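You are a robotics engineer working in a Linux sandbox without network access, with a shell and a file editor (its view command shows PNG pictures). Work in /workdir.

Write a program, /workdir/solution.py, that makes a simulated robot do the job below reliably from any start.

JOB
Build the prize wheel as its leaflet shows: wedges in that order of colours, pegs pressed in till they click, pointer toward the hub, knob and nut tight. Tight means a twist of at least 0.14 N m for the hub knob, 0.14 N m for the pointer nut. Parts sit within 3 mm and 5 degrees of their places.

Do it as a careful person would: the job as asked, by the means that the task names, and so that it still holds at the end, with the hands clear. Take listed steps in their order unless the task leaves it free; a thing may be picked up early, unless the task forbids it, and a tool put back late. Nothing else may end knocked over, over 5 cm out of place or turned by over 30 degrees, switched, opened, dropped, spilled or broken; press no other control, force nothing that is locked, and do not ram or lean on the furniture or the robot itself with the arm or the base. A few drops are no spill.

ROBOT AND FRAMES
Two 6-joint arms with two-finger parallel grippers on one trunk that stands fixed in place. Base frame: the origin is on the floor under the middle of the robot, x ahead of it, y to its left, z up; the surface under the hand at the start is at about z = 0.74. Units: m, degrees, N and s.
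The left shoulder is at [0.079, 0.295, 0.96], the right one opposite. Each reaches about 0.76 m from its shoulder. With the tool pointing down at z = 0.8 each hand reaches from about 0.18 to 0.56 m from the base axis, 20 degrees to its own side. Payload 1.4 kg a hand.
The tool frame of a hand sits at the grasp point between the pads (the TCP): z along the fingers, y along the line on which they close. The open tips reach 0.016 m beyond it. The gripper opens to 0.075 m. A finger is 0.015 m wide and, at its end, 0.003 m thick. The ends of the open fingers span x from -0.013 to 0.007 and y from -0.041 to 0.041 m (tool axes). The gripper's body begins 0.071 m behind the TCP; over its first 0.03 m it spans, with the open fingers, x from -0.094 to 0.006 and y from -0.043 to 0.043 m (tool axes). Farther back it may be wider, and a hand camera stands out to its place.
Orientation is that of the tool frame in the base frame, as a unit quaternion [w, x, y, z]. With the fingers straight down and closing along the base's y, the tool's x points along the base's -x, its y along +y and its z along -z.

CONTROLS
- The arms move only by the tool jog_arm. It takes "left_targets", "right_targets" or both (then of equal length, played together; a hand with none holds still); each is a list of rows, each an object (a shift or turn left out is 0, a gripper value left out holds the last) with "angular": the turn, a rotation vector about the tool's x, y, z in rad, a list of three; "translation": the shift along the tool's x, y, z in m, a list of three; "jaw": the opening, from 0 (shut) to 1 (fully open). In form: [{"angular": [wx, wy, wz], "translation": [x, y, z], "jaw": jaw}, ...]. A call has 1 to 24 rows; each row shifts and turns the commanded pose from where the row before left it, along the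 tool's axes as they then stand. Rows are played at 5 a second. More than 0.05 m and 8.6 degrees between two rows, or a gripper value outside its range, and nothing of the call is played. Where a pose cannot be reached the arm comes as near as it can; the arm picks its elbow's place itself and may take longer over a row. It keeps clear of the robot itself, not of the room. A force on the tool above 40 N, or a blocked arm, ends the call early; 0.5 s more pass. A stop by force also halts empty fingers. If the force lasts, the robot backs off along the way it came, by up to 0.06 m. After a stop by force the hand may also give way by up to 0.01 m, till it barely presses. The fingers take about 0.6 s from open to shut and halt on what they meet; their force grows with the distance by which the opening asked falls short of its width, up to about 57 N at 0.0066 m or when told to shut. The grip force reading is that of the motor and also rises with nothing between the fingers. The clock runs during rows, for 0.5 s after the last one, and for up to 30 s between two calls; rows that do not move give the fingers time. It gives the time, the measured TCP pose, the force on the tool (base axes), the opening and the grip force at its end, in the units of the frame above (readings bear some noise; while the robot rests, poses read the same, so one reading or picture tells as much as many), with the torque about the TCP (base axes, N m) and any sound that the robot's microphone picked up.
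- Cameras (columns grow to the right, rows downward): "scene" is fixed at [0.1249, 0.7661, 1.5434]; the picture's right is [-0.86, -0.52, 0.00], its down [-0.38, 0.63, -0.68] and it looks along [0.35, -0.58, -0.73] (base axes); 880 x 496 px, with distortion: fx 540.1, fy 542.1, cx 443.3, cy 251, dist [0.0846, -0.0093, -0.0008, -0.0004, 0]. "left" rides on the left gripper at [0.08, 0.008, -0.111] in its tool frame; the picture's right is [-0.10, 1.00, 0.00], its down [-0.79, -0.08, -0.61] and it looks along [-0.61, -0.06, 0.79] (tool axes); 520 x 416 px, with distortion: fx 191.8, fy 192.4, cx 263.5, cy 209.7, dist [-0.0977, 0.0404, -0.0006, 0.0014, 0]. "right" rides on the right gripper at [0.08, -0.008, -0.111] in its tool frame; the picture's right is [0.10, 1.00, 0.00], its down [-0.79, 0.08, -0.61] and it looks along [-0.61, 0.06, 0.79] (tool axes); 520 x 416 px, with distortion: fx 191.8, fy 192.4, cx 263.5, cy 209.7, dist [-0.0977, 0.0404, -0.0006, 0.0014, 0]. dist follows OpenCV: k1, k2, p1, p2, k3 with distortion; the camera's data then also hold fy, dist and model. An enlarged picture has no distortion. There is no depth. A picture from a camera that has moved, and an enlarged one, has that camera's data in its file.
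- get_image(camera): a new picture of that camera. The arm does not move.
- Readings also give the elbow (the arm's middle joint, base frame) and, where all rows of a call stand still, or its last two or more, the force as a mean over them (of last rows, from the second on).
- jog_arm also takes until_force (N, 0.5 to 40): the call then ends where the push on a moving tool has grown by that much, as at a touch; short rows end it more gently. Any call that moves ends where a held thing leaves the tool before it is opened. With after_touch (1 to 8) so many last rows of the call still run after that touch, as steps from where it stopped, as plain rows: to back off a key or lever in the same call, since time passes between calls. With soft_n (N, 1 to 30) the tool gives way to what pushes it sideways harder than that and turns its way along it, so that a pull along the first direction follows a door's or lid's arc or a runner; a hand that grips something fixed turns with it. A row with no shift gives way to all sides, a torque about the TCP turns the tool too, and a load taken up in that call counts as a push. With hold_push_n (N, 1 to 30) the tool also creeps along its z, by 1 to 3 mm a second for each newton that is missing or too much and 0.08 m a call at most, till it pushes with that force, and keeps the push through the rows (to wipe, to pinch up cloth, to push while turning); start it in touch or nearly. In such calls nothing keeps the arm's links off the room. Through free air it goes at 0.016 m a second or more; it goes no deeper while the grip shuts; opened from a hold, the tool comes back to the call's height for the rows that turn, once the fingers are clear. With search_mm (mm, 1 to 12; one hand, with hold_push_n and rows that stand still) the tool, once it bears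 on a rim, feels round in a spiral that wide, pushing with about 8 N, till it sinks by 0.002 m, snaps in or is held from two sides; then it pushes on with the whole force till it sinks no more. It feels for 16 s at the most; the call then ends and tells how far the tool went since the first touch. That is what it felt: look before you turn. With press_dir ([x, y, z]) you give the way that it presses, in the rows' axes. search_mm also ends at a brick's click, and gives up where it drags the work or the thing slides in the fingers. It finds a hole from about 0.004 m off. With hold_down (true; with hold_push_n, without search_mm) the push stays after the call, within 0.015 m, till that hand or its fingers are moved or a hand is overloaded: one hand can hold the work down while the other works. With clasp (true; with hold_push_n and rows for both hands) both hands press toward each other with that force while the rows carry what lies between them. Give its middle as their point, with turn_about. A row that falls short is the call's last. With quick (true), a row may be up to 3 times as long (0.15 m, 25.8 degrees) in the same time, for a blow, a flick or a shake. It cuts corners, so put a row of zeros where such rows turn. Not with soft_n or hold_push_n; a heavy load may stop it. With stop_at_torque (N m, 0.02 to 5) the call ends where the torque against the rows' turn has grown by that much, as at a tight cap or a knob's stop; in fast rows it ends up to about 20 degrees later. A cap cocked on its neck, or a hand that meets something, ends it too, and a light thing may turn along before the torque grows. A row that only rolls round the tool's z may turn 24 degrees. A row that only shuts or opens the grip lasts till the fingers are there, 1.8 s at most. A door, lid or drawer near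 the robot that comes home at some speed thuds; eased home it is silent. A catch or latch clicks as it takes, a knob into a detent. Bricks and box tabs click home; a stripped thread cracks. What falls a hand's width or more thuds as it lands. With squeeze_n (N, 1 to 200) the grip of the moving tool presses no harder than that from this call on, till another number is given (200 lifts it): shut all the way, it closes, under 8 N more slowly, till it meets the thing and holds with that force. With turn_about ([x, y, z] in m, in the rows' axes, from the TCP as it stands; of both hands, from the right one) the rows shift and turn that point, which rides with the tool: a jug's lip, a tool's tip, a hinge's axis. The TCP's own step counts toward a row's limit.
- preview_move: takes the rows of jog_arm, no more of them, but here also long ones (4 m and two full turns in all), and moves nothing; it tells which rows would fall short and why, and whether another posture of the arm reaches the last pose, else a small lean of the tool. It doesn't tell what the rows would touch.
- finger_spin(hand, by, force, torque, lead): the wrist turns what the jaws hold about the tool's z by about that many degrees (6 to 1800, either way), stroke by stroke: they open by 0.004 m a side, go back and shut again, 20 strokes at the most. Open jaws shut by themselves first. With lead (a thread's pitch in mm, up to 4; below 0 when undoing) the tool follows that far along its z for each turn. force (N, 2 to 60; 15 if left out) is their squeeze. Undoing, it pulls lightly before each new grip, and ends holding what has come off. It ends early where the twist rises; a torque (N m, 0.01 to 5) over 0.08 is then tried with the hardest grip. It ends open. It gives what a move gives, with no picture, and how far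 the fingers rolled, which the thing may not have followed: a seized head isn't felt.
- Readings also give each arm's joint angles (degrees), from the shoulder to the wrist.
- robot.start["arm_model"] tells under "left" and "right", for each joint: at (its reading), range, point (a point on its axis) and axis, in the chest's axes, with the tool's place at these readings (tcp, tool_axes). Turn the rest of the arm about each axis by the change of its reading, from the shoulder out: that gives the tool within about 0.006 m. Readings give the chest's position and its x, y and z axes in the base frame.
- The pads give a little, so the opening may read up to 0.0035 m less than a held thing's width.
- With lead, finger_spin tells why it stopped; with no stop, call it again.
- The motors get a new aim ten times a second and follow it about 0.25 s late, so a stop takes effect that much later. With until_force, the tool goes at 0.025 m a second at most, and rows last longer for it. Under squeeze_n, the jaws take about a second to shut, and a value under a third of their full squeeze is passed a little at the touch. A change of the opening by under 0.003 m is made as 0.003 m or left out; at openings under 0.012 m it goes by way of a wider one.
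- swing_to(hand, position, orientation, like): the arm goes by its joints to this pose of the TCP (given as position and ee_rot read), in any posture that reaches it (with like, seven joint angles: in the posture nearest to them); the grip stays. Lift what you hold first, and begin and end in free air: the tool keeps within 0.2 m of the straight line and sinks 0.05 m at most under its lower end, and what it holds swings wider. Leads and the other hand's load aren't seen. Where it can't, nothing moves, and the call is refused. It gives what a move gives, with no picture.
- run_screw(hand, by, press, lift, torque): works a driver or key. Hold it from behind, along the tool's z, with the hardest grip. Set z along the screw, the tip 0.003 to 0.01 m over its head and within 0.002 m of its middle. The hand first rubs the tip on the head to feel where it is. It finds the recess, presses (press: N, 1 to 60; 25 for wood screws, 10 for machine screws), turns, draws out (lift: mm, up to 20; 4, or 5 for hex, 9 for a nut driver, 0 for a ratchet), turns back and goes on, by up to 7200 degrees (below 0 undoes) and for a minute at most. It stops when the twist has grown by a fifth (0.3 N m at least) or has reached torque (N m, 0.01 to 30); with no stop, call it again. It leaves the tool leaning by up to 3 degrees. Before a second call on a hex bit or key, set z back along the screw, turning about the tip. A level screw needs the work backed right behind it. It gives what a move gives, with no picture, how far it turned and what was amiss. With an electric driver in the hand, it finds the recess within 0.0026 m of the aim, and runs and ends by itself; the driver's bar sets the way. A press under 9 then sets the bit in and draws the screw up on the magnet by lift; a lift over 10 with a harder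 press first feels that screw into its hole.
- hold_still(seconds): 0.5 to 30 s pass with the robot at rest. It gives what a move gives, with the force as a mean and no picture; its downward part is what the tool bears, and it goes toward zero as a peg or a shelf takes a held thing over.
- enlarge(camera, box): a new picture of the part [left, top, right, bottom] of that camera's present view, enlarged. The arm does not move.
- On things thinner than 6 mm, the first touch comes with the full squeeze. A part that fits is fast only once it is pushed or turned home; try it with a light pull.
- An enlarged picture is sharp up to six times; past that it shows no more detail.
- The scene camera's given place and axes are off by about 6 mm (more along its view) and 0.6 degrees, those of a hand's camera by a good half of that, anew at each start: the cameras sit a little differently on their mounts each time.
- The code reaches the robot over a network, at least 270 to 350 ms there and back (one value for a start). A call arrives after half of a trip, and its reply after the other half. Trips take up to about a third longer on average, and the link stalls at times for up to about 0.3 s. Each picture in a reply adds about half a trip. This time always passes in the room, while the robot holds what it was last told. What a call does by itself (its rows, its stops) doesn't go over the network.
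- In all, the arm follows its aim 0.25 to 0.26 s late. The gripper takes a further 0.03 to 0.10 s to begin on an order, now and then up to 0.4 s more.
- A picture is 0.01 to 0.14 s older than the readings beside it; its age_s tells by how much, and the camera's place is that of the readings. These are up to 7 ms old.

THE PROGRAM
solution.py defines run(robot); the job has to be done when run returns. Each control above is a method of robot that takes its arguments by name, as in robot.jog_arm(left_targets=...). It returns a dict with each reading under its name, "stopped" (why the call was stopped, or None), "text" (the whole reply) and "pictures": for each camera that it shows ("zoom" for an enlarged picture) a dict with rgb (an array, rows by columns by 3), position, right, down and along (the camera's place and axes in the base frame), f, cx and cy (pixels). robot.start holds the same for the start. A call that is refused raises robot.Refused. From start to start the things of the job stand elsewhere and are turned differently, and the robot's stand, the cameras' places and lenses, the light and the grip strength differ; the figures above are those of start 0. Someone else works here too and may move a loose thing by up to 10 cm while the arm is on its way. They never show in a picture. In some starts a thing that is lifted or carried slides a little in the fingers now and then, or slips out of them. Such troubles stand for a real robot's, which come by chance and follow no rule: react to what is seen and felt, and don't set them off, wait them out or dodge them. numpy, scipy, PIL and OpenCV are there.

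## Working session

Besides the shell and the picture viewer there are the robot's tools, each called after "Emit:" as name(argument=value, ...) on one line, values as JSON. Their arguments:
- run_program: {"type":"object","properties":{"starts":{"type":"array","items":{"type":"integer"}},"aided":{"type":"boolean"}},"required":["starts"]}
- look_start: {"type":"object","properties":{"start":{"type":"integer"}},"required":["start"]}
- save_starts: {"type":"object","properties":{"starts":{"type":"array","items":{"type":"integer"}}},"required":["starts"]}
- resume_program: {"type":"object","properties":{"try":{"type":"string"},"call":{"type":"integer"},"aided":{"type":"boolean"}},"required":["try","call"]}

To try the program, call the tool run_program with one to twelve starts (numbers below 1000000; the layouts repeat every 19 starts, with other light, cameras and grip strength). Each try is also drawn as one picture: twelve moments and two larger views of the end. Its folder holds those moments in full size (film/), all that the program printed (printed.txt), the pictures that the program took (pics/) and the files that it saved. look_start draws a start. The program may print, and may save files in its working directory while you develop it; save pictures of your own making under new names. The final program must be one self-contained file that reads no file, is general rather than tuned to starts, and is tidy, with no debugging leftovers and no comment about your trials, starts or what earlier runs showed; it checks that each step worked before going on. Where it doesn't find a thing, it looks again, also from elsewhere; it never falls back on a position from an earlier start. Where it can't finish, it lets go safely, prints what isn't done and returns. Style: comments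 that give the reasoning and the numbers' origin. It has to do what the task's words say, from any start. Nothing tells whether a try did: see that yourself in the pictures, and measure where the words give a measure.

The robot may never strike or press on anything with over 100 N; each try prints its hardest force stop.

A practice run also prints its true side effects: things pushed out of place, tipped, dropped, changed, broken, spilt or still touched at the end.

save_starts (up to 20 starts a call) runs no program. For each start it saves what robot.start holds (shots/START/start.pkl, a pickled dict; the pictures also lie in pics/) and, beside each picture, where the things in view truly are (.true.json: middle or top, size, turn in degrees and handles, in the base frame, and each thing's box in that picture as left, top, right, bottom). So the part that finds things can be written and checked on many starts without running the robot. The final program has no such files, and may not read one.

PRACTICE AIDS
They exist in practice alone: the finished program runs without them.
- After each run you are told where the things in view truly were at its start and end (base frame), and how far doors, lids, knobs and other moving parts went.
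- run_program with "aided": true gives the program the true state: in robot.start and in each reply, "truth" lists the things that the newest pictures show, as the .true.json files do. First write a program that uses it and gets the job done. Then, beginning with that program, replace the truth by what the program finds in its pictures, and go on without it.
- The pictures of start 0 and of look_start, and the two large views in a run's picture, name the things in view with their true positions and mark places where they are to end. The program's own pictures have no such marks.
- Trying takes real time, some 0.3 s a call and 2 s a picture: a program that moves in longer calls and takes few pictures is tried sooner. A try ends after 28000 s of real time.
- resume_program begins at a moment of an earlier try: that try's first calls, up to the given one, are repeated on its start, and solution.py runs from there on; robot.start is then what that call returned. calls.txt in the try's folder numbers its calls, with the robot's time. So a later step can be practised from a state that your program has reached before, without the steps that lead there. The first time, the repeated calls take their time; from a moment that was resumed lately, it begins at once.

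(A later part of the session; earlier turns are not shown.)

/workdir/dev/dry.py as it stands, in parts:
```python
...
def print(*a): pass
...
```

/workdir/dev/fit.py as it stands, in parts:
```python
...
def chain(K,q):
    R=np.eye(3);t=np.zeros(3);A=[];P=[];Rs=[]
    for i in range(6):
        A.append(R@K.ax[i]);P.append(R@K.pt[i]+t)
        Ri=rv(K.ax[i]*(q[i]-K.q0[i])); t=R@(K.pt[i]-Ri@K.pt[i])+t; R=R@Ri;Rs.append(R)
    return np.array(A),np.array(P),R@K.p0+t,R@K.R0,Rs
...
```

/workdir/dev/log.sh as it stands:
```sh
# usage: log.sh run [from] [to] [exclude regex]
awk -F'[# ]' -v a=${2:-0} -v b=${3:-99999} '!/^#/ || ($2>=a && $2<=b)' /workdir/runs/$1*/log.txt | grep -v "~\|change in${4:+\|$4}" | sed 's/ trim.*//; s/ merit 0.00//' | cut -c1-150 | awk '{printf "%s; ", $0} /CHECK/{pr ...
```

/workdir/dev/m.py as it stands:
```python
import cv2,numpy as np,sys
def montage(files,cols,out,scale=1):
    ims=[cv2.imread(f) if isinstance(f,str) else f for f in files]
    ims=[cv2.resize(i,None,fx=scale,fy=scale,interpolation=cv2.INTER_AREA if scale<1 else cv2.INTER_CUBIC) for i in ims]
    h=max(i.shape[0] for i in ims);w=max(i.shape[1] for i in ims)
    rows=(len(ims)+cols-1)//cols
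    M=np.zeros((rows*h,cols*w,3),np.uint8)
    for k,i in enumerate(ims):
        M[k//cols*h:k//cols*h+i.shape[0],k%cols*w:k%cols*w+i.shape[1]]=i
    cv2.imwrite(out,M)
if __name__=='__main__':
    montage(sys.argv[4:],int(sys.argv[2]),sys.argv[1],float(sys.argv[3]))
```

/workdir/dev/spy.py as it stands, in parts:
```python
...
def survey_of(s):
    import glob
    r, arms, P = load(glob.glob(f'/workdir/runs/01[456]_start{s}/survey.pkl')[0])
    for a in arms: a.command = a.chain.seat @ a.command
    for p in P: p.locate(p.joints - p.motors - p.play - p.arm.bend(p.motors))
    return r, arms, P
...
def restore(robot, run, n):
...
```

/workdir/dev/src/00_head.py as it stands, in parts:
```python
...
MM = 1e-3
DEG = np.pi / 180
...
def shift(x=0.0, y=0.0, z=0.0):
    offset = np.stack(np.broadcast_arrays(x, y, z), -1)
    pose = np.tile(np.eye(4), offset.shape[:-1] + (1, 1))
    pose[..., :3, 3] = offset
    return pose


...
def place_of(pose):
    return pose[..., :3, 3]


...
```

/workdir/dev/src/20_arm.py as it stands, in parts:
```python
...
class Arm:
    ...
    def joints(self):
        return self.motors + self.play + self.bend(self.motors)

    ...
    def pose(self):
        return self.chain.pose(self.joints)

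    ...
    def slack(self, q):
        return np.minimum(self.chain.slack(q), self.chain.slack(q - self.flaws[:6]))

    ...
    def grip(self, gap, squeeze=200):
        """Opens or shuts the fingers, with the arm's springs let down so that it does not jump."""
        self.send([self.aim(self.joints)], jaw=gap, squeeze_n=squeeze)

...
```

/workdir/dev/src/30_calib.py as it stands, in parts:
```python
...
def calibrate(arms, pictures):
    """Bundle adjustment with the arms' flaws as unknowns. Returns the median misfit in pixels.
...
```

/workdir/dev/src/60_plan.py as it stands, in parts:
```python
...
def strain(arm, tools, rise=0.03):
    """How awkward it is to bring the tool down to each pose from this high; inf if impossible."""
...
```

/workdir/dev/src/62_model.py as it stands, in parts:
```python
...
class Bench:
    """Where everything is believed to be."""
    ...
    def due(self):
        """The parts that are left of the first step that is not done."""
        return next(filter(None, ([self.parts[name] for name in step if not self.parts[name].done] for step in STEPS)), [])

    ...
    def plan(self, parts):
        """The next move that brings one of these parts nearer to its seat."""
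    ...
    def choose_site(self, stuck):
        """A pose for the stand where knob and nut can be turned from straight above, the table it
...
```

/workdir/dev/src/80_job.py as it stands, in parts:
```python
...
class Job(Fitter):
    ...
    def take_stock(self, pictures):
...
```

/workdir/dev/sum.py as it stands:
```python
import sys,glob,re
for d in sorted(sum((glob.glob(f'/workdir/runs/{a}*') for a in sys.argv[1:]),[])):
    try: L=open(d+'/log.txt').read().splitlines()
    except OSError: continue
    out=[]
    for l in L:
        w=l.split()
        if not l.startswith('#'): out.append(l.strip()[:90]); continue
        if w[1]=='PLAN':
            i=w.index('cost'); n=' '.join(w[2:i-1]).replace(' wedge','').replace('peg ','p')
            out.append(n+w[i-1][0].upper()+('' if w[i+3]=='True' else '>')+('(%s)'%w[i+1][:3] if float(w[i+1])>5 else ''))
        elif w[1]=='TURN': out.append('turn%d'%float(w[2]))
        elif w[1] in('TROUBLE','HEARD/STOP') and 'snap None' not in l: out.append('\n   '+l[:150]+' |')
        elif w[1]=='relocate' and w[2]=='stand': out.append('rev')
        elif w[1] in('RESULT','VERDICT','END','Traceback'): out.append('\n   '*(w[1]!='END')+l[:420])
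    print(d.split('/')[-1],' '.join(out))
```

```bash
cd /workdir && cat > dev/t.py <<'E'
exec(open('/workdir/dev/lib.py').read())
class R: start=None; Refused=Exception
job=restore(R,'044_start23',658); B=job.bench
leg=B.plan(B.due()); p=leg.part; a=leg.arm
print(p.name,leg.cost,place_of(p.pose)/MM)
for d in ([0,0,0],[9,2.4,0],[9,2.4,2.8]):
    t=shift(*np.multiply(d,MM))@p.pose@leg.grip.approach
    for z in (0,.012,.03,.045):
        q=a.chain.joints(shift(z=z)@t); print(d,z,q/DEG,(q[2]-a.chain.crook)/DEG,a.slack(q)/DEG, strain(a,(shift(z=z)@t)[None]))
print(a.chain.limits/DEG, a.flaws[:6]/DEG)
E
python dev/t.py; ls runs/044_start23 runs/044_start23/pics | head -20
```

```text
peg 5 7.240049349721741 [558.199 458.947   7.438]
[0, 0, 0] 0 [15.899 76.777 33.348 70.852 -0.386 86.872] 19.587444941600385 7.455388699025258 [1.884]
[0, 0, 0] 0.012 [15.89  76.167 31.842 72.967 -0.386 86.863] 18.0819463938436 5.949890151268471 [inf]
[0, 0, 0] 0.03 [15.877 75.829 28.432 76.715 -0.386 86.85 ] 14.671765750450291 2.5397095078751653 [inf]
[0, 0, 0] 0.045 [15.866 76.502 23.666 80.808 -0.386 86.839] 9.905610355016371 -2.226445887558754 [inf]
[9, 2.4, 0] 0 [15.882 86.429 13.76  80.787 -0.386 86.856] 0.0 -12.132056242575125 [inf]
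[9, 2.4, 0] 0.012 [15.873 85.109 13.76  82.107 -0.386 86.847] 0.0 -12.132056242575125 [inf]
[9, 2.4, 0] 0.03 [15.86  83.14  13.76  84.076 -0.386 86.834] 0.0 -12.132056242575125 [inf]
[9, 2.4, 0] 0.045 [15.85  81.513 13.76  85.703 -0.385 86.823] 0.0 -12.132056242575125 [inf]
[9, 2.4, 2.8] 0 [15.88  86.121 13.76  81.096 -0.386 86.854] 0.0 -12.132056242575125 [inf]
[9, 2.4, 2.8] 0.012 [15.871 84.801 13.76  82.415 -0.386 86.845] 0.0 -12.132056242575125 [inf]
[9, 2.4, 2.8] 0.03 [15.858 82.835 13.76  84.381 -0.386 86.832] 0.0 -12.132056242575125 [inf]
[9, 2.4, 2.8] 0.045 [15.848 81.211 13.76  86.005 -0.385 86.821] 0.0 -12.132056242575125 [inf]
[[-173.  -88.    2.  -88.  -88. -118.]
 [ 148.  118.  175.   88.   88.  118.]] [ 1.071  0.754  0.132  2.667 -1.123  1.982]
runs/044_start23:
calls.txt
ck
film
film.png
fits
log.txt
pics
printed.txt
solution.py

runs/044_start23/pics:
000_left.json
000_left.png
000_right.json
000_right.png
000_scene.json
000_scene.png
003_left.json
003_left.png
```

```bash
cd /workdir && awk -F'[# ]' '($2>=534 && $2<=548)' runs/044_start23/log.txt | grep -v "change in" | sed 's/ merit 0.00//; s/ trim.*//' | cut -c1-190; for r in 044_start21 044_start23; do echo $r; awk '/PLAN peg.*final True/{p=1} /CHECKPOINT/{p=0} p' runs/$r/log.txt | grep -E "PLAN|lower| T .*peg|spot peg" | awk '/PLAN/{if(o)print o; o=$1" "$4" "$5" tilt "$11; n=0} / T /{t=$0; sub(/.* T /,"",t); m=match(t,/peg\([0-9]+,-?[0-9]+,(6|7)[0-9] [^)]*\)/); if(m) last=substr(t,RSTART,RLENGTH)} /lower/{l=$5" p"$7" "$8" "$9; lt=last; n++} /spot peg/{if(n) o=o" | "n" lowers, last "l" "lt" -> "last}END{print o}'; done
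```

```text
#536 ~ settle [-1.5 1.2 -1.4]
#537 held peg 6 q 0.82 [0.6 -0.8 -0.4] [0.1 0.4 -1.3]
#538 sight disc q 0.63 [0.0 0.0 -0.2] [-0.3 0.3 -2.0]
#539 spot blue wedge q 0.90 merit 0.68 [0.0 0.0 -0.1] [-0.1 0.0 -0.1]
#540 ~   glide [0.0 1.0 1.0 -1.0 -0.4 -1.0] [-0.0 0.0 -0.2 -0.1 -0.2 -0.1]
#541 settle [0.3 0.3 0.6]
#542 probe sunk 5.15 [-0.4 1.1] [-0.5 0.6 -0.4]
#543 T disc(426,46,49 y-18 t1) wedge(414,99,52 y102 t1) wedge(373,62,51 y162 t1) wedge(385,8,50 y-138 t1) wedge(437,-8,51 y-78 t1) wedge(478,29,51 y-18 t1) wedge(466,84,52 y42 t1) peg(366,64
#543 ~   glide [0.0 1.0 0.3 -1.0 -0.5 0.4] [-0.0 0.3 0.1 0.7 -0.2 0.1]
#543 lower 5.84 -> 3.49 push 0.00 [2.2 -3.6] 3.90
#544 ~   glide [-0.0 1.0 1.0 1.0 0.1 0.1] [-0.0 0.8 0.7 4.1 -0.2 0.0]
#544 lower 3.49 -> 0.51 push 3.00 [0.6 -3.0] 4.80
#546 ~   glide [0.0 -1.0 -1.0 1.0 -0.4 0.1] [-0.3 0.2 0.2 -0.1 -0.3 -0.0]
#547 spot peg 6 q 0.47 merit 0.33 [-9.6 19.5 0.1] [0.1 -2.0 4.3]
#547 CHECKPOINT
#547 ~ travel left ease 2 floor 0.24
044_start21
#417 2 left tilt 28.00 | 1 lowers, last -2.07 p0.00 [-0.7 0.8] peg(363,-8,63 y0 t0) -> peg(363,-8,63 y0 t0)
#457 3 left tilt 28.00 | 2 lowers, last 0.76 p3.00 [0.3 -1.3] peg(383,-68,67 y0 t1) -> peg(384,-68,70 y0 t1)
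#514 1 right tilt 28.00 | 1 lowers, last 1.16 p0.00 [0.3 2.3] peg(384,-68,70 y0 t1) -> peg(384,-68,70 y0 t1)
#569 5 left tilt 28.00 | 2 lowers, last 0.77 p3.00 [1.4 0.1] peg(468,22,67 y0 t2) -> peg(468,21,70 y0 t1)
#624 4 left tilt 28.00 | 2 lowers, last 0.83 p3.00 [-0.7 -1.8] peg(468,21,70 y0 t1) -> peg(468,21,70 y0 t1)
#685 6 right tilt 28.00 | 3 lowers, last 0.91 p3.00 [0.3 0.0] peg(485,-39,67 y0 t1) -> peg(486,-40,70 y0 t6)
044_start23
#420 3 left tilt 28.00 | 1 lowers, last -1.34 p0.00 [-1.7 0.8] peg(369,70,64 y0 t0) -> peg(369,70,64 y0 t0)
#460 1 left tilt 37.00 | 2 lowers, last 0.73 p3.00 [1.7 -0.6] peg(435,-16,67 y0 t2) -> peg(437,-13,70 y0 t10)
#525 6 left tilt 28.00 | 2 lowers, last 0.51 p3.00 [0.6 -3.0] peg(437,-13,70 y0 t10) -> peg(437,-13,70 y0 t10)
#556 6 right tilt 5.11 | 1 lowers, last -0.40 p0.00 [-1.6 -1.7] peg(437,-13,70 y0 t10) -> peg(437,-13,70 y0 t10)
#619 4 left tilt 28.00 | 3 lowers, last 0.44 p3.00 [2.5 1.9] peg(418,107,68 y0 t1) -> peg(416,106,70 y0 t1)
#686 5 left tilt 20.00
#702 5 left tilt 20.00 | 3 lowers, last 0.88 p3.00 [2.1 -0.7] peg(483,23,67 y0 t3) -> peg(478,21,66 y-141 t24)
#740 5 left tilt 23.31 | 3 lowers, last -1.44 p3.00 [0.9 0.3] peg(476,81,63 y0 t1) -> peg(475,81,64 y0 t3)
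#811 2 left tilt 28.00 | 2 lowers, last 0.67 p3.00 [0.4 -2.5] peg(475,81,64 y0 t3) -> peg(475,81,64 y0 t3)
```

```bash
cd /workdir && for r in 044_start21 044_start23; do echo $r; awk '/HOVER peg/{p=1} /CHECKPOINT/{p=0} p' runs/$r/log.txt | grep -E "HOVER|push|lean|HEARD| T .*peg" | awk '/HOVER/{if(o)print o; o=$1" "$4" "$5} / T /{t=$0; sub(/.* T /,"",t); m=match(t,/peg\([0-9]+,-?[0-9]+,(58|59|6[0-9]|7[0-9]) [^)]*\)/); if(m) o=o" "substr(t,RSTART+3,RLENGTH-3)} /lean/{o=o" foot"$(NF-2)" "$(NF-1)" "$NF} /push/{o=o" P"$3$4" "$5" "$6} /HEARD/{o=o" SNAP"} END{print o}'; done
```

```text
044_start21
#440 2 right foot[0.1 -0.6 9.6] (364,-8,59 y0 t0) P6[-0.1 0.4 4.4] SNAP P14[-0.8 -0.0 -2.2]
#482 3 right foot[-0.2 -0.6 17.0] (383,-68,59 y0 t2) P6[-1.8 -1.8 6.4] SNAP P14[-2.4 -2.0 -0.7]
#538 1 right foot[0.0 -0.5 12.7] P6[-2.6 -1.3 5.4] SNAP P14[-2.9 -1.6 -2.4]
#591 5 right foot[-0.3 -0.6 17.1] (468,22,58 y0 t1) P6[-0.7 -0.8 3.6] SNAP P14[-1.5 -1.0 -3.3]
#648 4 right foot[-0.2 -0.8 16.9] P6[-0.3 -0.3 3.4] SNAP P14[-1.2 -0.4 -3.2]
#711 6 right (485,-40,68 y0 t3) foot[0.0 -0.3 16.6] (485,-40,58 y0 t3) P6[-0.4 -2.7 2.5] SNAP P14[-1.3 -2.2 -3.6]
044_start23
#445 3 left foot[-0.6 0.6 11.2] (369,69,59 y0 t2) P6[-2.1 0.7 4.4] SNAP P14[-2.7 1.2 -2.8]
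#486 1 right foot[-0.5 -0.8 17.9] (436,-15,60 y0 t3) P6[1.2 0.5 6.0] (435,-15,58 y0 t3) P14[-0.0 -0.5 1.9] SNAP P20[-1.4 -1.7 -3.5]
#580 6 right foot[-0.7 -0.8 11.5] P6[-1.8 -1.9 4.2] SNAP P14[-2.1 -2.4 -2.5]
#641 4 left foot[-0.5 0.5 16.8] (416,106,59 y0 t1) P6[-2.0 1.8 3.8] SNAP P14[-2.2 1.5 -3.1]
#778 5 left foot[-0.3 0.6 11.3] (476,81,61 y0 t2) P6[-1.7 0.1 5.1] (476,81,58 y0 t2) P14[-1.7 0.1 0.6] SNAP P20[-1.6 0.1 -5.4]
#844 2 left foot[-0.3 0.8 17.4] P6[0.6 -0.0 6.8] SNAP P14[-0.2 -0.0 -2.0]
```

```bash
cd /workdir && f(){ awk -F'[# ]' -v a=$2 -v b=$3 '($2>=a && $2<=b)' runs/$1/log.txt | grep -v "change in\|glide\|travel\|~ settle" | sed 's/ merit 0.00//; s/ trim.*//' | cut -c1-${4:-170}; }; f 044_start21 364 385 | grep -v "inspect [^g]"; echo; f 044_start23 275 286;  f 044_start23 390 390 | grep "inspect gr"; grep " T " runs/044_start23/log.txt | awk -F'[# ]' '($2>=286 && $2<=390)' | grep -o "^#[0-9]*\|wedge([0-9]*,-\?[0-9]*,5[3-9][^)]*)" | tr '\n' ' ' | sed 's/\(#[0-9]* \)*\(#[0-9]* w\)/\2/g' | cut -c1-1200
```

```text
#364 ~ T wedge(462,19,91 y47 t0)
#365 held green wedge q 0.70 [-0.3 -0.6 -0.2] [0.8 -0.4 1.1]
#366 sight disc q 0.65 [0.2 -0.0 -0.2] [0.6 1.4 -0.8]
#367 ~ T wedge(463,20,67 y47 t1)
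#368 ~ T wedge(464,23,69 y47 t1)
#368 settle [0.8 1.0 1.6]
#369 ~ T wedge(463,21,65 y47 t1)
#369 settle [-0.6 -0.0 -0.6]
#370 T wedge(461,20,55 y47 t1) wedge(409,31,50 y107 t1)
#370 lower 15.41 -> 3.72 push 0.00 [-2.4 -1.5] 4.30
#371 lower 3.72 -> 2.86 push 0.00 [-2.7 -1.7] 2.90
#372 ~ T wedge(461,20,54 y47 t5)
#372 lower 2.86 -> 1.06 push 3.00 [-2.7 -1.5] 6.10
#373 wedge in [13.4 -11.0 -1.0 -0.6 -0.3 4.0]
#376 spot green wedge q 0.86 merit 0.82 [0.7 3.7 0.1] [-1.6 1.6 2.0]
#376 CHECKPOINT
#385 relocate disc 0.56 [-0.1 0.0 0.3] [-0.1 0.5 -0.1]
#385 relocate stand 0.63 [0.3 0.5 -0.1] [-0.0 0.5 0.3]
#385 inspect green wedge 0.84 0.76 [0.8 4.1 -0.1] [-1.1 0.8 2.3]
#385 CHECKPOINT
#385 turn costs [1.1]
#385 PLAN green wedge left cost 2.34 final True tilt 27.66 width 50.00 span 50.00

#275 gap 48.90 of 50.00
#276 ~ T wedge(481,16,99 y-29 t1)
#277 ~ T wedge(475,17,88 y-28 t1)
#278 held green wedge q 0.81 [0.2 0.4 0.0] [0.0 0.2 1.2]
#279 sight disc q 0.70 [-0.0 -0.0 0.6] [0.0 0.5 0.1]
#280 ~ T wedge(479,18,69 y-28 t1)
#281 ~ T wedge(478,17,64 y-28 t0)
#281 settle [-0.4 -0.4 -2.1]
#282 ~ T wedge(479,17,52 y-28 t1)
#282 lower 13.92 -> 0.57 push 0.00 [0.1 -0.3] 2.30
#283 wedge in [3.0 -18.3 -6.6 0.5 0.5 1.2]
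#284 T disc(426,45,49 y-26 t0)
#286 spot green wedge q 0.74 merit 0.69 [0.0 -0.6 0.9] [2.3 2.2 0.0]
#286 CHECKPOINT
#286 turn costs [1.4]
#286 PLAN orange wedge right cost 2.20 final True tilt 37.00 width 50.00 span 50.00
#390 inspect green wedge 0.83 0.78 [0.5 -0.2 -1.0] [3.2 -2.8 0.2]
#340 wedge(473,79,54 y35 t0) #376 wedge(421,103,55 y97 t1) #377 #378 
```

```bash
cd /workdir && for d in runs/01[56]_* runs/044*; do echo $d $(stat -c '%y' $d/pics/000_left.png $d/printed.txt $d/solution.py | cut -c12-19); done; free -g | head -2; grep -h END runs/044*/log.txt; python - <<'E'
import pickle
E
```

```text
runs/015_start0 00:00:00 00:16:54 00:15:15
runs/015_start10 00:00:00 00:16:11 00:14:34
runs/015_start11 00:00:00 00:17:23 00:15:56
runs/015_start12 00:00:00 00:16:54 00:15:15
runs/015_start13 00:00:00 00:16:12 00:14:34
runs/015_start14 00:00:00 00:16:11 00:14:34
runs/015_start3 00:00:00 00:17:25 00:15:57
runs/015_start4 00:00:00 00:17:24 00:15:57
runs/015_start5 00:00:00 00:17:22 00:15:57
runs/015_start6 00:00:00 00:16:52 00:15:13
runs/015_start7 00:00:00 00:16:09 00:14:34
runs/015_start8 00:00:00 00:16:53 00:15:15
runs/016_start15 00:00:00 00:19:24 00:18:07
runs/016_start17 00:00:00 00:19:25 00:18:07
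runs/016_start18 00:00:00 00:19:23 00:18:07
runs/044_start21 00:00:00 06:36:37 05:56:32
runs/044_start23 00:00:00 06:41:10 05:56:32
               total        used        free      shared  buff/cache   available
Mem:               3           0           3           0           0           3
#1413 END real 2403.59
#1491 END real 2676.74
```

```bash
cd /workdir && cat dev/stock.py | head -30; cat > dev/t.py <<'E'
exec(open('/workdir/dev/lib.py').read())
import resource
def m(s): print(s, resource.getrusage(0).ru_maxrss//1024,'MB', round(time.process_time()),'s')
m('import')
old,arms,P=survey_of(2); m('loaded')
for a in arms: a.tip=np.zeros(3); a.heard=''; a.shunned=[]
calibrate(arms,P); m('calib')
job = Job.__new__(Job); job.arms = arms; job.arm = arms[1]; job.load = None; job.unsure = job.shaken = False; job.bench = Bench(arms)
job.take_stock(P); m('stock')
job.bench.choose_site([]); m('site')
job.bench.plan([job.bench.parts['peg %d'%k] for k in range(1,3)][:0] or [job.bench.parts['bearing']]); m('plan')
E
OMP_NUM_THREADS=1 python dev/t.py; cat /sys/fs/cgroup/memory.max /sys/fs/cgroup/cpu.max 2>/dev/null; free -m; df -h /workdir | tail -1; du -sh runs
```

```text
exec(open('dev/dry.py').read().split("if __name__")[0])
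for s in map(int,sys.argv[1:]):
    r,arms,P=survey_of(s);job=Job.__new__(Job);job.arms=arms;B=job.bench=Bench(arms);t=time.time();job.take_stock(P)
    old=load(f'dev/found/{s}.pkl')[1];old={k:(v[0] if isinstance(v,tuple) else v) for k,v in old.items()}
    odd=[(p.name,p.pose is not None and (place_of(p.pose)/MM).round()) for p in B.parts.values() if p.pose is None or min(length(place_of(p.pose)-place_of(T)) for T in old.values() if T is not None)>.004]
    print_(s,'t%.0f'%(time.time()-t),odd,flush=True)
    for a in arms: a.robot=None;a.reply=None
    save(f'dev/found/{s}.pkl',(arms,{k:(p.pose,p.rests.index(p.rest)) for k,p in B.parts.items()},B.inside,B.fixtures));cv2.imwrite(f'dev/map{s}.png',mapof(B,s))
import 95 MB 0 s
loaded 110 MB 0 s
calib 193 MB 8 s
stock 303 MB 23 s
site 417 MB 24 s
plan 417 MB 24 s
               total        used        free      shared  buff/cache   available
Mem:            3984         331        3439          13         445        3653
Swap:              0           0           0
/dev/vda        252G  3.9G   78G   5% /
2.1G	runs
```

Emit:
run_program(starts=[25,26,27,47,29,49], aided=true)

```text
start 25: the program ran to its end; ended at 3131 s after 1324 calls; force stops 0; side effects: none; picture: runs/045_start25/film.png
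truly, at the start (base frame, m): wheel stand middle [0.54, 0.019, 0.79], turned -90.0 degrees; thrust bearing middle [0.422, -0.026, 0.746], turned 65.0 degrees; wheel disc middle [0.599, 0.372, 0.756], turned 118.0 degrees; prize wedge middle [0.623, -0.134, 0.746], turned 176.0 degrees; prize wedge middle [0.375, -0.274, 0.746], turned -171.0 degrees; prize wedge middle [0.496, -0.263, 0.746], turned -170.0 degrees; prize wedge middle [0.392, -0.134, 0.746], turned 174.0 degrees; prize wedge middle [0.591, -0.267, 0.746], turned 59.0 degrees; prize wedge middle [0.526, -0.154, 0.746], turned 172.0 degrees; hub collar middle [0.433, 0.04, 0.745], turned 31.0 degrees; pointer post middle [0.631, 0.101, 0.77], turned -177.0 degrees; pointer middle [0.44, 0.248, 0.745], turned 154.0 degrees; wheel peg middle [0.328, 0.084, 0.747], turned 104.0 degrees; wheel peg middle [0.463, 0.165, 0.747], turned 172.0 degrees; wheel peg middle [0.637, 0.183, 0.747], turned -159.0 degrees; wheel peg middle [0.353, 0.011, 0.747], turned -129.0 degrees
truly, at the end (base frame, m): wheel stand middle [0.353, -0.103, 0.79], turned -92.0 degrees; thrust bearing middle [0.353, -0.077, 0.767], turned 70.0 degrees; wheel disc middle [0.354, -0.077, 0.789], turned -33.0 degrees; prize wedge middle [0.351, -0.131, 0.791], turned -93.0 degrees; prize wedge middle [0.399, -0.107, 0.791], turned -33.0 degrees; prize wedge middle [0.403, -0.051, 0.791], turned 27.0 degrees; prize wedge middle [0.357, -0.022, 0.791], turned 87.0 degrees; prize wedge middle [0.308, -0.047, 0.791], turned 147.0 degrees; prize wedge middle [0.305, -0.102, 0.791], turned -153.0 degrees; hub collar middle [0.354, -0.077, 0.81], turned 12.0 degrees; pointer post middle [0.35, -0.18, 0.791], turned 136.0 degrees; pointer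 middle [0.351, -0.159, 0.826], turned -93.0 degrees; wheel peg middle [0.298, -0.105, 0.795], turned 11.0 degrees; wheel peg middle [0.409, -0.049, 0.795], turned -45.0 degrees; wheel peg middle [0.406, -0.111, 0.795], turned -25.0 degrees; wheel peg middle [0.35, -0.139, 0.795], turned 16.0 degrees
Mishap: the peg 6 is not where it was.
The prize wheel is built.

start 26: the program ran to its end; ended at 3013 s after 1253 calls; force stops 0; side effects: none; picture: runs/045_start26/film.png
truly, at the start (base frame, m): wheel stand middle [0.562, -0.034, 0.79], turned -95.0 degrees; thrust bearing middle [0.328, -0.053, 0.746], turned 117.0 degrees; wheel disc middle [0.6, 0.289, 0.756], turned 12.0 degrees; prize wedge middle [0.594, -0.234, 0.746], turned -76.0 degrees; prize wedge middle [0.376, -0.319, 0.746], turned 178.0 degrees; prize wedge middle [0.466, -0.336, 0.746], turned 122.0 degrees; prize wedge middle [0.396, -0.204, 0.746], turned 166.0 degrees; prize wedge middle [0.582, -0.336, 0.746], turned 19.0 degrees; prize wedge middle [0.479, -0.22, 0.746], turned 170.0 degrees; hub collar middle [0.304, 0.098, 0.745], turned 153.0 degrees; pointer post middle [0.425, -0.054, 0.77], turned 55.0 degrees; pointer middle [0.406, 0.142, 0.745], turned -83.0 degrees; wheel peg middle [0.317, 0.015, 0.747], turned -70.0 degrees; wheel peg middle [0.307, 0.171, 0.747], turned 163.0 degrees; wheel peg middle [0.419, 0.266, 0.747], turned -160.0 degrees; wheel peg middle [0.471, 0.294, 0.747], turned 162.0 degrees
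truly, at the end (base frame, m): wheel stand middle [0.434, -0.062, 0.79], turned -96.0 degrees; wheel disc middle [0.437, -0.036, 0.789], turned -156.0 degrees; prize wedge middle [0.431, -0.091, 0.791], turned -96.0 degrees; prize wedge middle [0.481, -0.068, 0.791], turned -36.0 degrees; prize wedge middle [0.487, -0.014, 0.791], turned 24.0 degrees; prize wedge middle [0.442, 0.018, 0.791], turned 84.0 degrees; prize wedge middle [0.392, -0.004, 0.791], turned 144.0 degrees; prize wedge middle [0.387, -0.058, 0.791], turned -156.0 degrees; hub collar middle [0.437, -0.036, 0.81], turned 54.0 degrees; pointer post middle [0.426, -0.139, 0.791], turned 53.0 degrees; pointer middle [0.428, -0.118, 0.826], turned -97.0 degrees; wheel peg middle [0.493, -0.011, 0.794], turned 82.0 degrees; wheel peg middle [0.443, 0.025, 0.795], turned 7.0 degrees; wheel peg middle [0.387, 0.0, 0.795], turned 44.0 degrees; wheel peg middle [0.38, -0.062, 0.795], turned -28.0 degrees; wheel peg middle [0.487, -0.073, 0.795], turned 90.0 degrees
The prize wheel is built.

start 27: the program ran to its end; ended at 3215 s after 1364 calls; force stops 0; side effects: none; picture: runs/045_start27/film.png
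truly, at the start (base frame, m): wheel stand middle [0.63, -0.036, 0.79], turned -89.0 degrees; thrust bearing middle [0.416, -0.073, 0.746], turned 168.0 degrees; wheel disc middle [0.66, 0.227, 0.756], turned 127.0 degrees; prize wedge middle [0.715, -0.208, 0.746], turned 176.0 degrees; prize wedge middle [0.468, -0.296, 0.746], turned 176.0 degrees; prize wedge middle [0.559, -0.347, 0.746], turned -41.0 degrees; prize wedge middle [0.445, -0.179, 0.746], turned -178.0 degrees; prize wedge middle [0.668, -0.34, 0.746], turned -173.0 degrees; prize wedge middle [0.575, -0.23, 0.746], turned 17.0 degrees; hub collar middle [0.524, -0.13, 0.745], turned -5.0 degrees; pointer post middle [0.507, 0.312, 0.77], turned 154.0 degrees; pointer middle [0.485, 0.015, 0.745], turned -15.0 degrees; wheel peg middle [0.544, 0.434, 0.747], turned -171.0 degrees; wheel peg middle [0.507, 0.067, 0.747], turned 170.0 degrees; wheel peg middle [0.479, -0.078, 0.747], turned -164.0 degrees; wheel peg middle [0.478, 0.356, 0.747], turned 72.0 degrees
truly, at the end (base frame, m): wheel stand middle [0.458, -0.145, 0.79], turned -84.0 degrees; thrust bearing middle [0.455, -0.12, 0.767], turned 100.0 degrees; wheel disc middle [0.455, -0.119, 0.789], turned 156.0 degrees; prize wedge middle [0.461, -0.174, 0.791], turned -84.0 degrees; prize wedge middle [0.505, -0.142, 0.791], turned -24.0 degrees; prize wedge middle [0.499, -0.087, 0.791], turned 36.0 degrees; prize wedge middle [0.449, -0.065, 0.791], turned 96.0 degrees; prize wedge middle [0.405, -0.097, 0.791], turned 156.0 degrees; prize wedge middle [0.411, -0.152, 0.791], turned -144.0 degrees; hub collar middle [0.455, -0.119, 0.81], turned 17.0 degrees; pointer post middle [0.467, -0.221, 0.791], turned 71.0 degrees; pointer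 middle [0.464, -0.201, 0.826], turned -84.0 degrees; wheel peg middle [0.505, -0.083, 0.795], turned -178.0 degrees; wheel peg middle [0.405, -0.156, 0.795], turned 169.0 degrees; wheel peg middle [0.462, -0.181, 0.795], turned -111.0 degrees; wheel peg middle [0.512, -0.144, 0.795], turned -131.0 degrees
Mishap: the bearing is not where it was.
Mishap: the peg 1 did not click.
The prize wheel is built.

start 47: the program ran to its end; ended at 3387 s after 1414 calls; force stops 0; side effects: none; picture: runs/045_start47/film.png
truly, at the start (base frame, m): wheel stand middle [0.64, -0.081, 0.79], turned -90.0 degrees; thrust bearing middle [0.737, -0.155, 0.746], turned 175.0 degrees; wheel disc middle [0.691, 0.161, 0.756], turned 62.0 degrees; prize wedge middle [0.666, -0.261, 0.746], turned -170.0 degrees; prize wedge middle [0.474, -0.348, 0.746], turned 4.0 degrees; prize wedge middle [0.583, -0.374, 0.746], turned 165.0 degrees; prize wedge middle [0.489, -0.23, 0.746], turned 58.0 degrees; prize wedge middle [0.677, -0.386, 0.746], turned 179.0 degrees; prize wedge middle [0.581, -0.258, 0.746], turned -179.0 degrees; hub collar middle [0.408, -0.219, 0.745], turned 104.0 degrees; pointer post middle [0.437, -0.075, 0.77], turned 151.0 degrees; pointer middle [0.519, 0.091, 0.745], turned -94.0 degrees; wheel peg middle [0.424, 0.283, 0.747], turned 160.0 degrees; wheel peg middle [0.495, -0.076, 0.747], turned -67.0 degrees; wheel peg middle [0.489, 0.216, 0.747], turned 24.0 degrees; wheel peg middle [0.533, 0.176, 0.747], turned 152.0 degrees
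truly, at the end (base frame, m): wheel stand middle [0.464, -0.152, 0.79], turned -89.0 degrees; wheel disc middle [0.464, -0.126, 0.789], turned 151.0 degrees; prize wedge middle [0.465, -0.181, 0.791], turned -90.0 degrees; prize wedge middle [0.512, -0.153, 0.791], turned -29.0 degrees; prize wedge middle [0.511, -0.098, 0.791], turned 31.0 degrees; prize wedge middle [0.463, -0.071, 0.791], turned 91.0 degrees; prize wedge middle [0.415, -0.099, 0.791], turned 151.0 degrees; prize wedge middle [0.417, -0.154, 0.791], turned -149.0 degrees; hub collar middle [0.464, -0.126, 0.81], turned 121.0 degrees; pointer post middle [0.467, -0.228, 0.791], turned 155.0 degrees; pointer middle [0.466, -0.208, 0.826], turned -89.0 degrees; wheel peg middle [0.518, -0.156, 0.795], turned -111.0 degrees; wheel peg middle [0.41, -0.096, 0.795], turned -6.0 degrees; wheel peg middle [0.517, -0.094, 0.795], turned 178.0 degrees; wheel peg middle [0.465, -0.188, 0.795], turned -52.0 degrees; wheel peg middle [0.411, -0.158, 0.795], turned -42.0 degrees
Mishap: the left arm was stopped at 545 s: stopped in row 5 (left hand): the held thing left the tool; the commanded pose is now the measured one.
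The prize wheel is built.

start 29: the program ran to its end; ended at 1024 s after 459 calls; force stops 0; side effects: none; picture: runs/045_start29/film.png
truly, at the start (base frame, m): wheel stand middle [0.629, 0.036, 0.79], turned -95.0 degrees; thrust bearing middle [0.372, -0.001, 0.746], turned -28.0 degrees; wheel disc middle [0.617, 0.313, 0.756], turned -88.0 degrees; prize wedge middle [0.634, -0.192, 0.746], turned -95.0 degrees; prize wedge middle [0.406, -0.257, 0.746], turned -165.0 degrees; prize wedge middle [0.556, -0.306, 0.746], turned 18.0 degrees; prize wedge middle [0.449, -0.053, 0.746], turned -24.0 degrees; prize wedge middle [0.652, -0.285, 0.746], turned -26.0 degrees; prize wedge middle [0.448, -0.154, 0.746], turned -76.0 degrees; hub collar middle [0.519, -0.032, 0.745], turned -157.0 degrees; pointer post middle [0.502, 0.284, 0.77], turned 72.0 degrees; pointer middle [0.473, 0.454, 0.745], turned 23.0 degrees; wheel peg middle [0.435, 0.017, 0.747], turned 89.0 degrees; wheel peg middle [0.455, 0.302, 0.747], turned 23.0 degrees; wheel peg middle [0.498, 0.235, 0.747], turned 163.0 degrees; wheel peg middle [0.401, 0.404, 0.747], turned 125.0 degrees
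truly, at the end (base frame, m): wheel stand middle [0.629, 0.036, 0.79], turned -95.0 degrees; thrust bearing middle [0.477, 0.175, 0.746], turned -27.0 degrees; wheel disc middle [0.617, 0.313, 0.756], turned -88.0 degrees; prize wedge middle [0.634, -0.192, 0.746], turned -95.0 degrees; prize wedge middle [0.406, -0.257, 0.746], turned -165.0 degrees; prize wedge middle [0.556, -0.306, 0.746], turned 18.0 degrees; prize wedge middle [0.449, 0.027, 0.746], turned -82.0 degrees; prize wedge middle [0.652, -0.285, 0.746], turned -26.0 degrees; prize wedge middle [0.448, -0.154, 0.746], turned -76.0 degrees; hub collar middle [0.532, -0.188, 0.745], turned -157.0 degrees; pointer post middle [0.502, 0.284, 0.77], turned 72.0 degrees; pointer middle [0.473, 0.454, 0.745], turned 23.0 degrees; wheel peg middle [0.427, 0.109, 0.747], turned -69.0 degrees; wheel peg middle [0.455, 0.302, 0.747], turned 23.0 degrees; wheel peg middle [0.453, 0.264, 0.747], turned 79.0 degrees; wheel peg middle [0.401, 0.404, 0.747], turned 125.0 degrees
Mishap: the left arm was stopped at 294 s: stopped in row 5 (left hand): the held thing left the tool; the commanded pose is now the measured one.
Mishap: the orange wedge is nowhere to be seen.
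Mishap: the orange wedge is nowhere to be seen.
Mishap: the orange wedge is nowhere to be seen.
Mishap: the orange wedge is nowhere to be seen.
Mishap: the orange wedge is nowhere to be seen.
Not done: stand, bearing, disc, red wedge, yellow wedge, blue wedge, orange wedge, green wedge, purple wedge, peg 1, peg 2, peg 3, peg 4, peg 5, peg 6, collar, knob, post, pointer, nut

start 49: the program ran to its end; ended at 3301 s after 1401 calls; force stops 0; side effects: none; picture: runs/045_start49/film.png
truly, at the start (base frame, m): wheel stand middle [0.54, 0.019, 0.79], turned -90.0 degrees; thrust bearing middle [0.358, -0.038, 0.746], turned 42.0 degrees; wheel disc middle [0.605, 0.284, 0.756], turned -118.0 degrees; prize wedge middle [0.565, -0.156, 0.746], turned 86.0 degrees; prize wedge middle [0.368, -0.252, 0.746], turned -89.0 degrees; prize wedge middle [0.462, -0.273, 0.746], turned 87.0 degrees; prize wedge middle [0.362, -0.162, 0.746], turned 28.0 degrees; prize wedge middle [0.611, -0.286, 0.746], turned -93.0 degrees; prize wedge middle [0.471, -0.183, 0.746], turned 158.0 degrees; hub collar middle [0.38, 0.031, 0.745], turned 137.0 degrees; pointer post middle [0.629, -0.01, 0.77], turned 79.0 degrees; pointer middle [0.375, 0.458, 0.745], turned 75.0 degrees; wheel peg middle [0.432, 0.128, 0.747], turned -177.0 degrees; wheel peg middle [0.376, 0.122, 0.762], turned -78.0 degrees; wheel peg middle [0.661, 0.125, 0.747], turned -97.0 degrees; wheel peg middle [0.415, -0.05, 0.747], turned -125.0 degrees
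truly, at the end (base frame, m): wheel stand middle [0.366, -0.095, 0.79], turned -90.0 degrees; thrust bearing middle [0.366, -0.068, 0.767], turned 0.0 degrees; wheel disc middle [0.365, -0.069, 0.789], turned 90.0 degrees; prize wedge middle [0.366, -0.123, 0.791], turned -90.0 degrees; prize wedge middle [0.413, -0.096, 0.791], turned -30.0 degrees; prize wedge middle [0.412, -0.041, 0.791], turned 30.0 degrees; prize wedge middle [0.365, -0.014, 0.791], turned 91.0 degrees; prize wedge middle [0.318, -0.042, 0.791], turned 150.0 degrees; prize wedge middle [0.318, -0.097, 0.791], turned -150.0 degrees; hub collar middle [0.365, -0.069, 0.81], turned 109.0 degrees; pointer post middle [0.366, -0.171, 0.791], turned 44.0 degrees; pointer middle [0.366, -0.151, 0.826], turned -91.0 degrees; wheel peg middle [0.419, -0.099, 0.795], turned -4.0 degrees; wheel peg middle [0.419, -0.037, 0.795], turned -170.0 degrees; wheel peg middle [0.312, -0.038, 0.795], turned 71.0 degrees; wheel peg middle [0.366, -0.131, 0.795], turned 140.0 degrees
Mishap: the right arm was stopped at 2952 s: stopped in row 9 (right hand): the held thing left the tool; the commanded pose is now the measured one.
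The prize wheel is built.
```

```bash
cd /workdir && tail -n +1 dev/mon.txt | awk 'NR%4==1' | cut -c1-150; python dev/sum.py 045 | cut -c1-420 | grep -v HEARD
```

```text
06:45:33 353MB load 0.24 
06:53:33 1748MB load 0.82 315/00:01:06 314/00:00:53 309/00:00:48 299/00:00:55 242/00:00:55 208/00:00:53 
07:01:33 1591MB load 0.40 315/00:01:31 314/00:01:25 309/00:01:20 299/00:01:22 242/00:01:26 
07:09:34 1595MB load 0.15 315/00:01:48 314/00:01:42 309/00:01:36 299/00:01:41 242/00:01:51 
07:17:34 1601MB load 0.11 315/00:02:01 315/00:01:57 309/00:01:56 299/00:01:54 242/00:02:03 
07:25:34 1084MB load 0.19 315/00:02:10 299/00:01:56 242/00:02:06 
045_start25 collarL> bearingR> knobL> orangeL> p1L>(5.8) bearingR discL orangeL blueR yellowR purpleR redR> redR greenR> greenR rev p3L p6L 
   #412 TROUBLE the peg 6 is not where it was | p5L p6L p1L p4L>(5.1) p4L rev p2R>(7.7) p2R rev turn-93 collarL knobL> knobR postL pointerL> pointerR rev nutL> nutR rev 
   #1324 RESULT [] 
   #1324 VERDICT stand 26/50/0; bearing 1/27/0; disc 0/49/0; wedge 54/51/0y-1 54/51/0y-1 55/51/0y-1 55/51/0y-1 55/51/0y-1 55/51/0y-1; collar 0/70/0; post 103/51/0; pointer 82/86/0y-1; peg 63/55/0 62/55/0 62/55/0 62/55/0 #1324 END real 2294.51
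045_start26 postR> nutR> p6R>(5.4) bearingR discL blueR yellowR redR purpleR greenR orangeR rev p6R p2R p1L p5L rev p3R>(7.8) p3R rev p4L>(9.8) p4L rev rev turn-129 collarR knobR postR pointerL rev pointerR rev nutR rev 
   #1253 RESULT [] 
   #1253 VERDICT stand 26/50/0; bearing 0/27/0; disc 0/49/0; wedge 55/51/0y0 54/51/0y0 55/51/0y0 54/51/0y0 55/51/0y0 55/51/0y0; collar 0/70/0; post 104/51/0; pointer 82/86/0y-1; peg 61/54/0 61/55/0 62/55/0 63/55/0 #1253 END real 2261.39
045_start27 collarR> bearingR> orangeL>(5.1) pointerR>(5.2) p1R>(6.3) bearingR 
   #153 TROUBLE the bearing is not where it was | rev bearingR discL rev blueR purpleR orangeL>(5.1) orangeL yellowR greenR>(5.7) greenR redR>(9.3) redR rev p4R p1R 
   #500 TROUBLE the peg 1 did not click | rev p3L p6L p5L>(5.6) p5L p2L>(7.7) p2L rev turn53 collarR knobR>(13.) knobR postL> postR pointerR rev nutR rev 
   #1364 RESULT [] 
   #1364 VERDICT stand 26/50/0; bearing 1/27/0; disc 0/49/0; wedge 55/51/0y0 55/51/0y0 54/51/0y0 54/51/0y0 55/51/0y0 55/51/0y0; collar 0/70/0; post 103/51/0; pointer 82/86/0y0; peg 62/55/0 62/55/0 62/55/0 62/55/0 #1364 END real 2380.19
045_start29 nutR> bearingL> collarR> orangeL> 
   #114 TROUBLE the left arm was stopped at 294 s: stopped in row 5 (left hand): the held thing left the tool; the commanded pose is now the measured one | 
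   #182 TROUBLE the orange wedge is nowhere to be seen | 
   #250 TROUBLE the orange wedge is nowhere to be seen | 
   #318 TROUBLE the orange wedge is nowhere to be seen | 
   #386 TROUBLE the orange wedge is nowhere to be seen | 
   #454 TROUBLE the orange wedge is nowhere to be seen | 
   #459 RESULT ['stand', 'bearing', 'disc', 'red wedge', 'yellow wedge', 'blue wedge', 'orange wedge', 'green wedge', 'purple wedge', 'peg 1', 'peg 2', 'peg 3', 'peg 4', 'peg 5', 'peg 6', 'collar', 'knob', 'post', 'pointer', 'nut'] 
   #459 VERDICT stand 277/50/0; bearing 197/6/0; disc 0/16/0; wedge 505/6/0y0 608/6/0y-10 622/6/0y-7 332/6/0y13 599/6/0y9 497/6/0y19; collar 508/5/0; post 119/30/0; pointer 202/5/0y118; peg 279/7/91 162/7/91 171/7/90 234/7/91 #459 END real 519.04
045_start47 collarR> postR> knobR> p4R>(6.0) p5L>(6.9) orangeR>(7.6) bearingR>(12.) bearingR discL 
   #215 TROUBLE the left arm was stopped at 545 s: stopped in row 5 (left hand): the held thing left the tool; the commanded pose is now the measured one | discL purpleR yellowR redR>(5.4) redR greenR>(5.8) greenR rev blueR orangeR>(6.0) orangeR rev p4R p1L p5L p2L>(5.7) p2L rev p2R p3L>(7.1) p3L p6R>(14.) p6L rev turn121 collarR knobR postR pointerL>(5.0) pointerR rev nutR rev 
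   #1414 RESULT [] 
   #1414 VERDICT stand 26/50/0; bearing 0/27/0; disc 0/49/0; wedge 55/51/0y-1 55/51/0y0 55/51/0y0 55/51/0y0 56/51/0y0 55/51/0y0; collar 0/70/0; post 102/51/0; pointer 82/86/0y0; peg 62/55/0 62/55/0 62/55/0 62/55/0 #1414 END real 2457.71
045_start49 collarR> nutR> bearingL> orangeL> p2L>(5.3) p5R>(6.1) bearingL discL blueR redR purpleR> purpleR orangeL> orangeL yellowR> yellowR turn-30 greenR rev p6L p5R p2L p1L p3L>(5.1) p3L p4L>(9.5) p4L rev turn-75 collarR knobR postL pointerL rev nutR 
   #1253 TROUBLE the right arm was stopped at 2952 s: stopped in row 9 (right hand): the held thing left the tool; the commanded pose is now the measured | rev rev 
   #1401 RESULT [] 
   #1401 VERDICT stand 26/50/0; bearing 1/27/0; disc 0/49/0; wedge 54/51/0y0 55/51/0y0 55/51/0y0 55/51/0y1 54/51/0y0 55/51/0y0; collar 0/70/0; post 102/51/0; pointer 82/86/0y-1; peg 62/55/0 63/55/0 61/55/0 62/55/0 #1401 END real 2454.82
```

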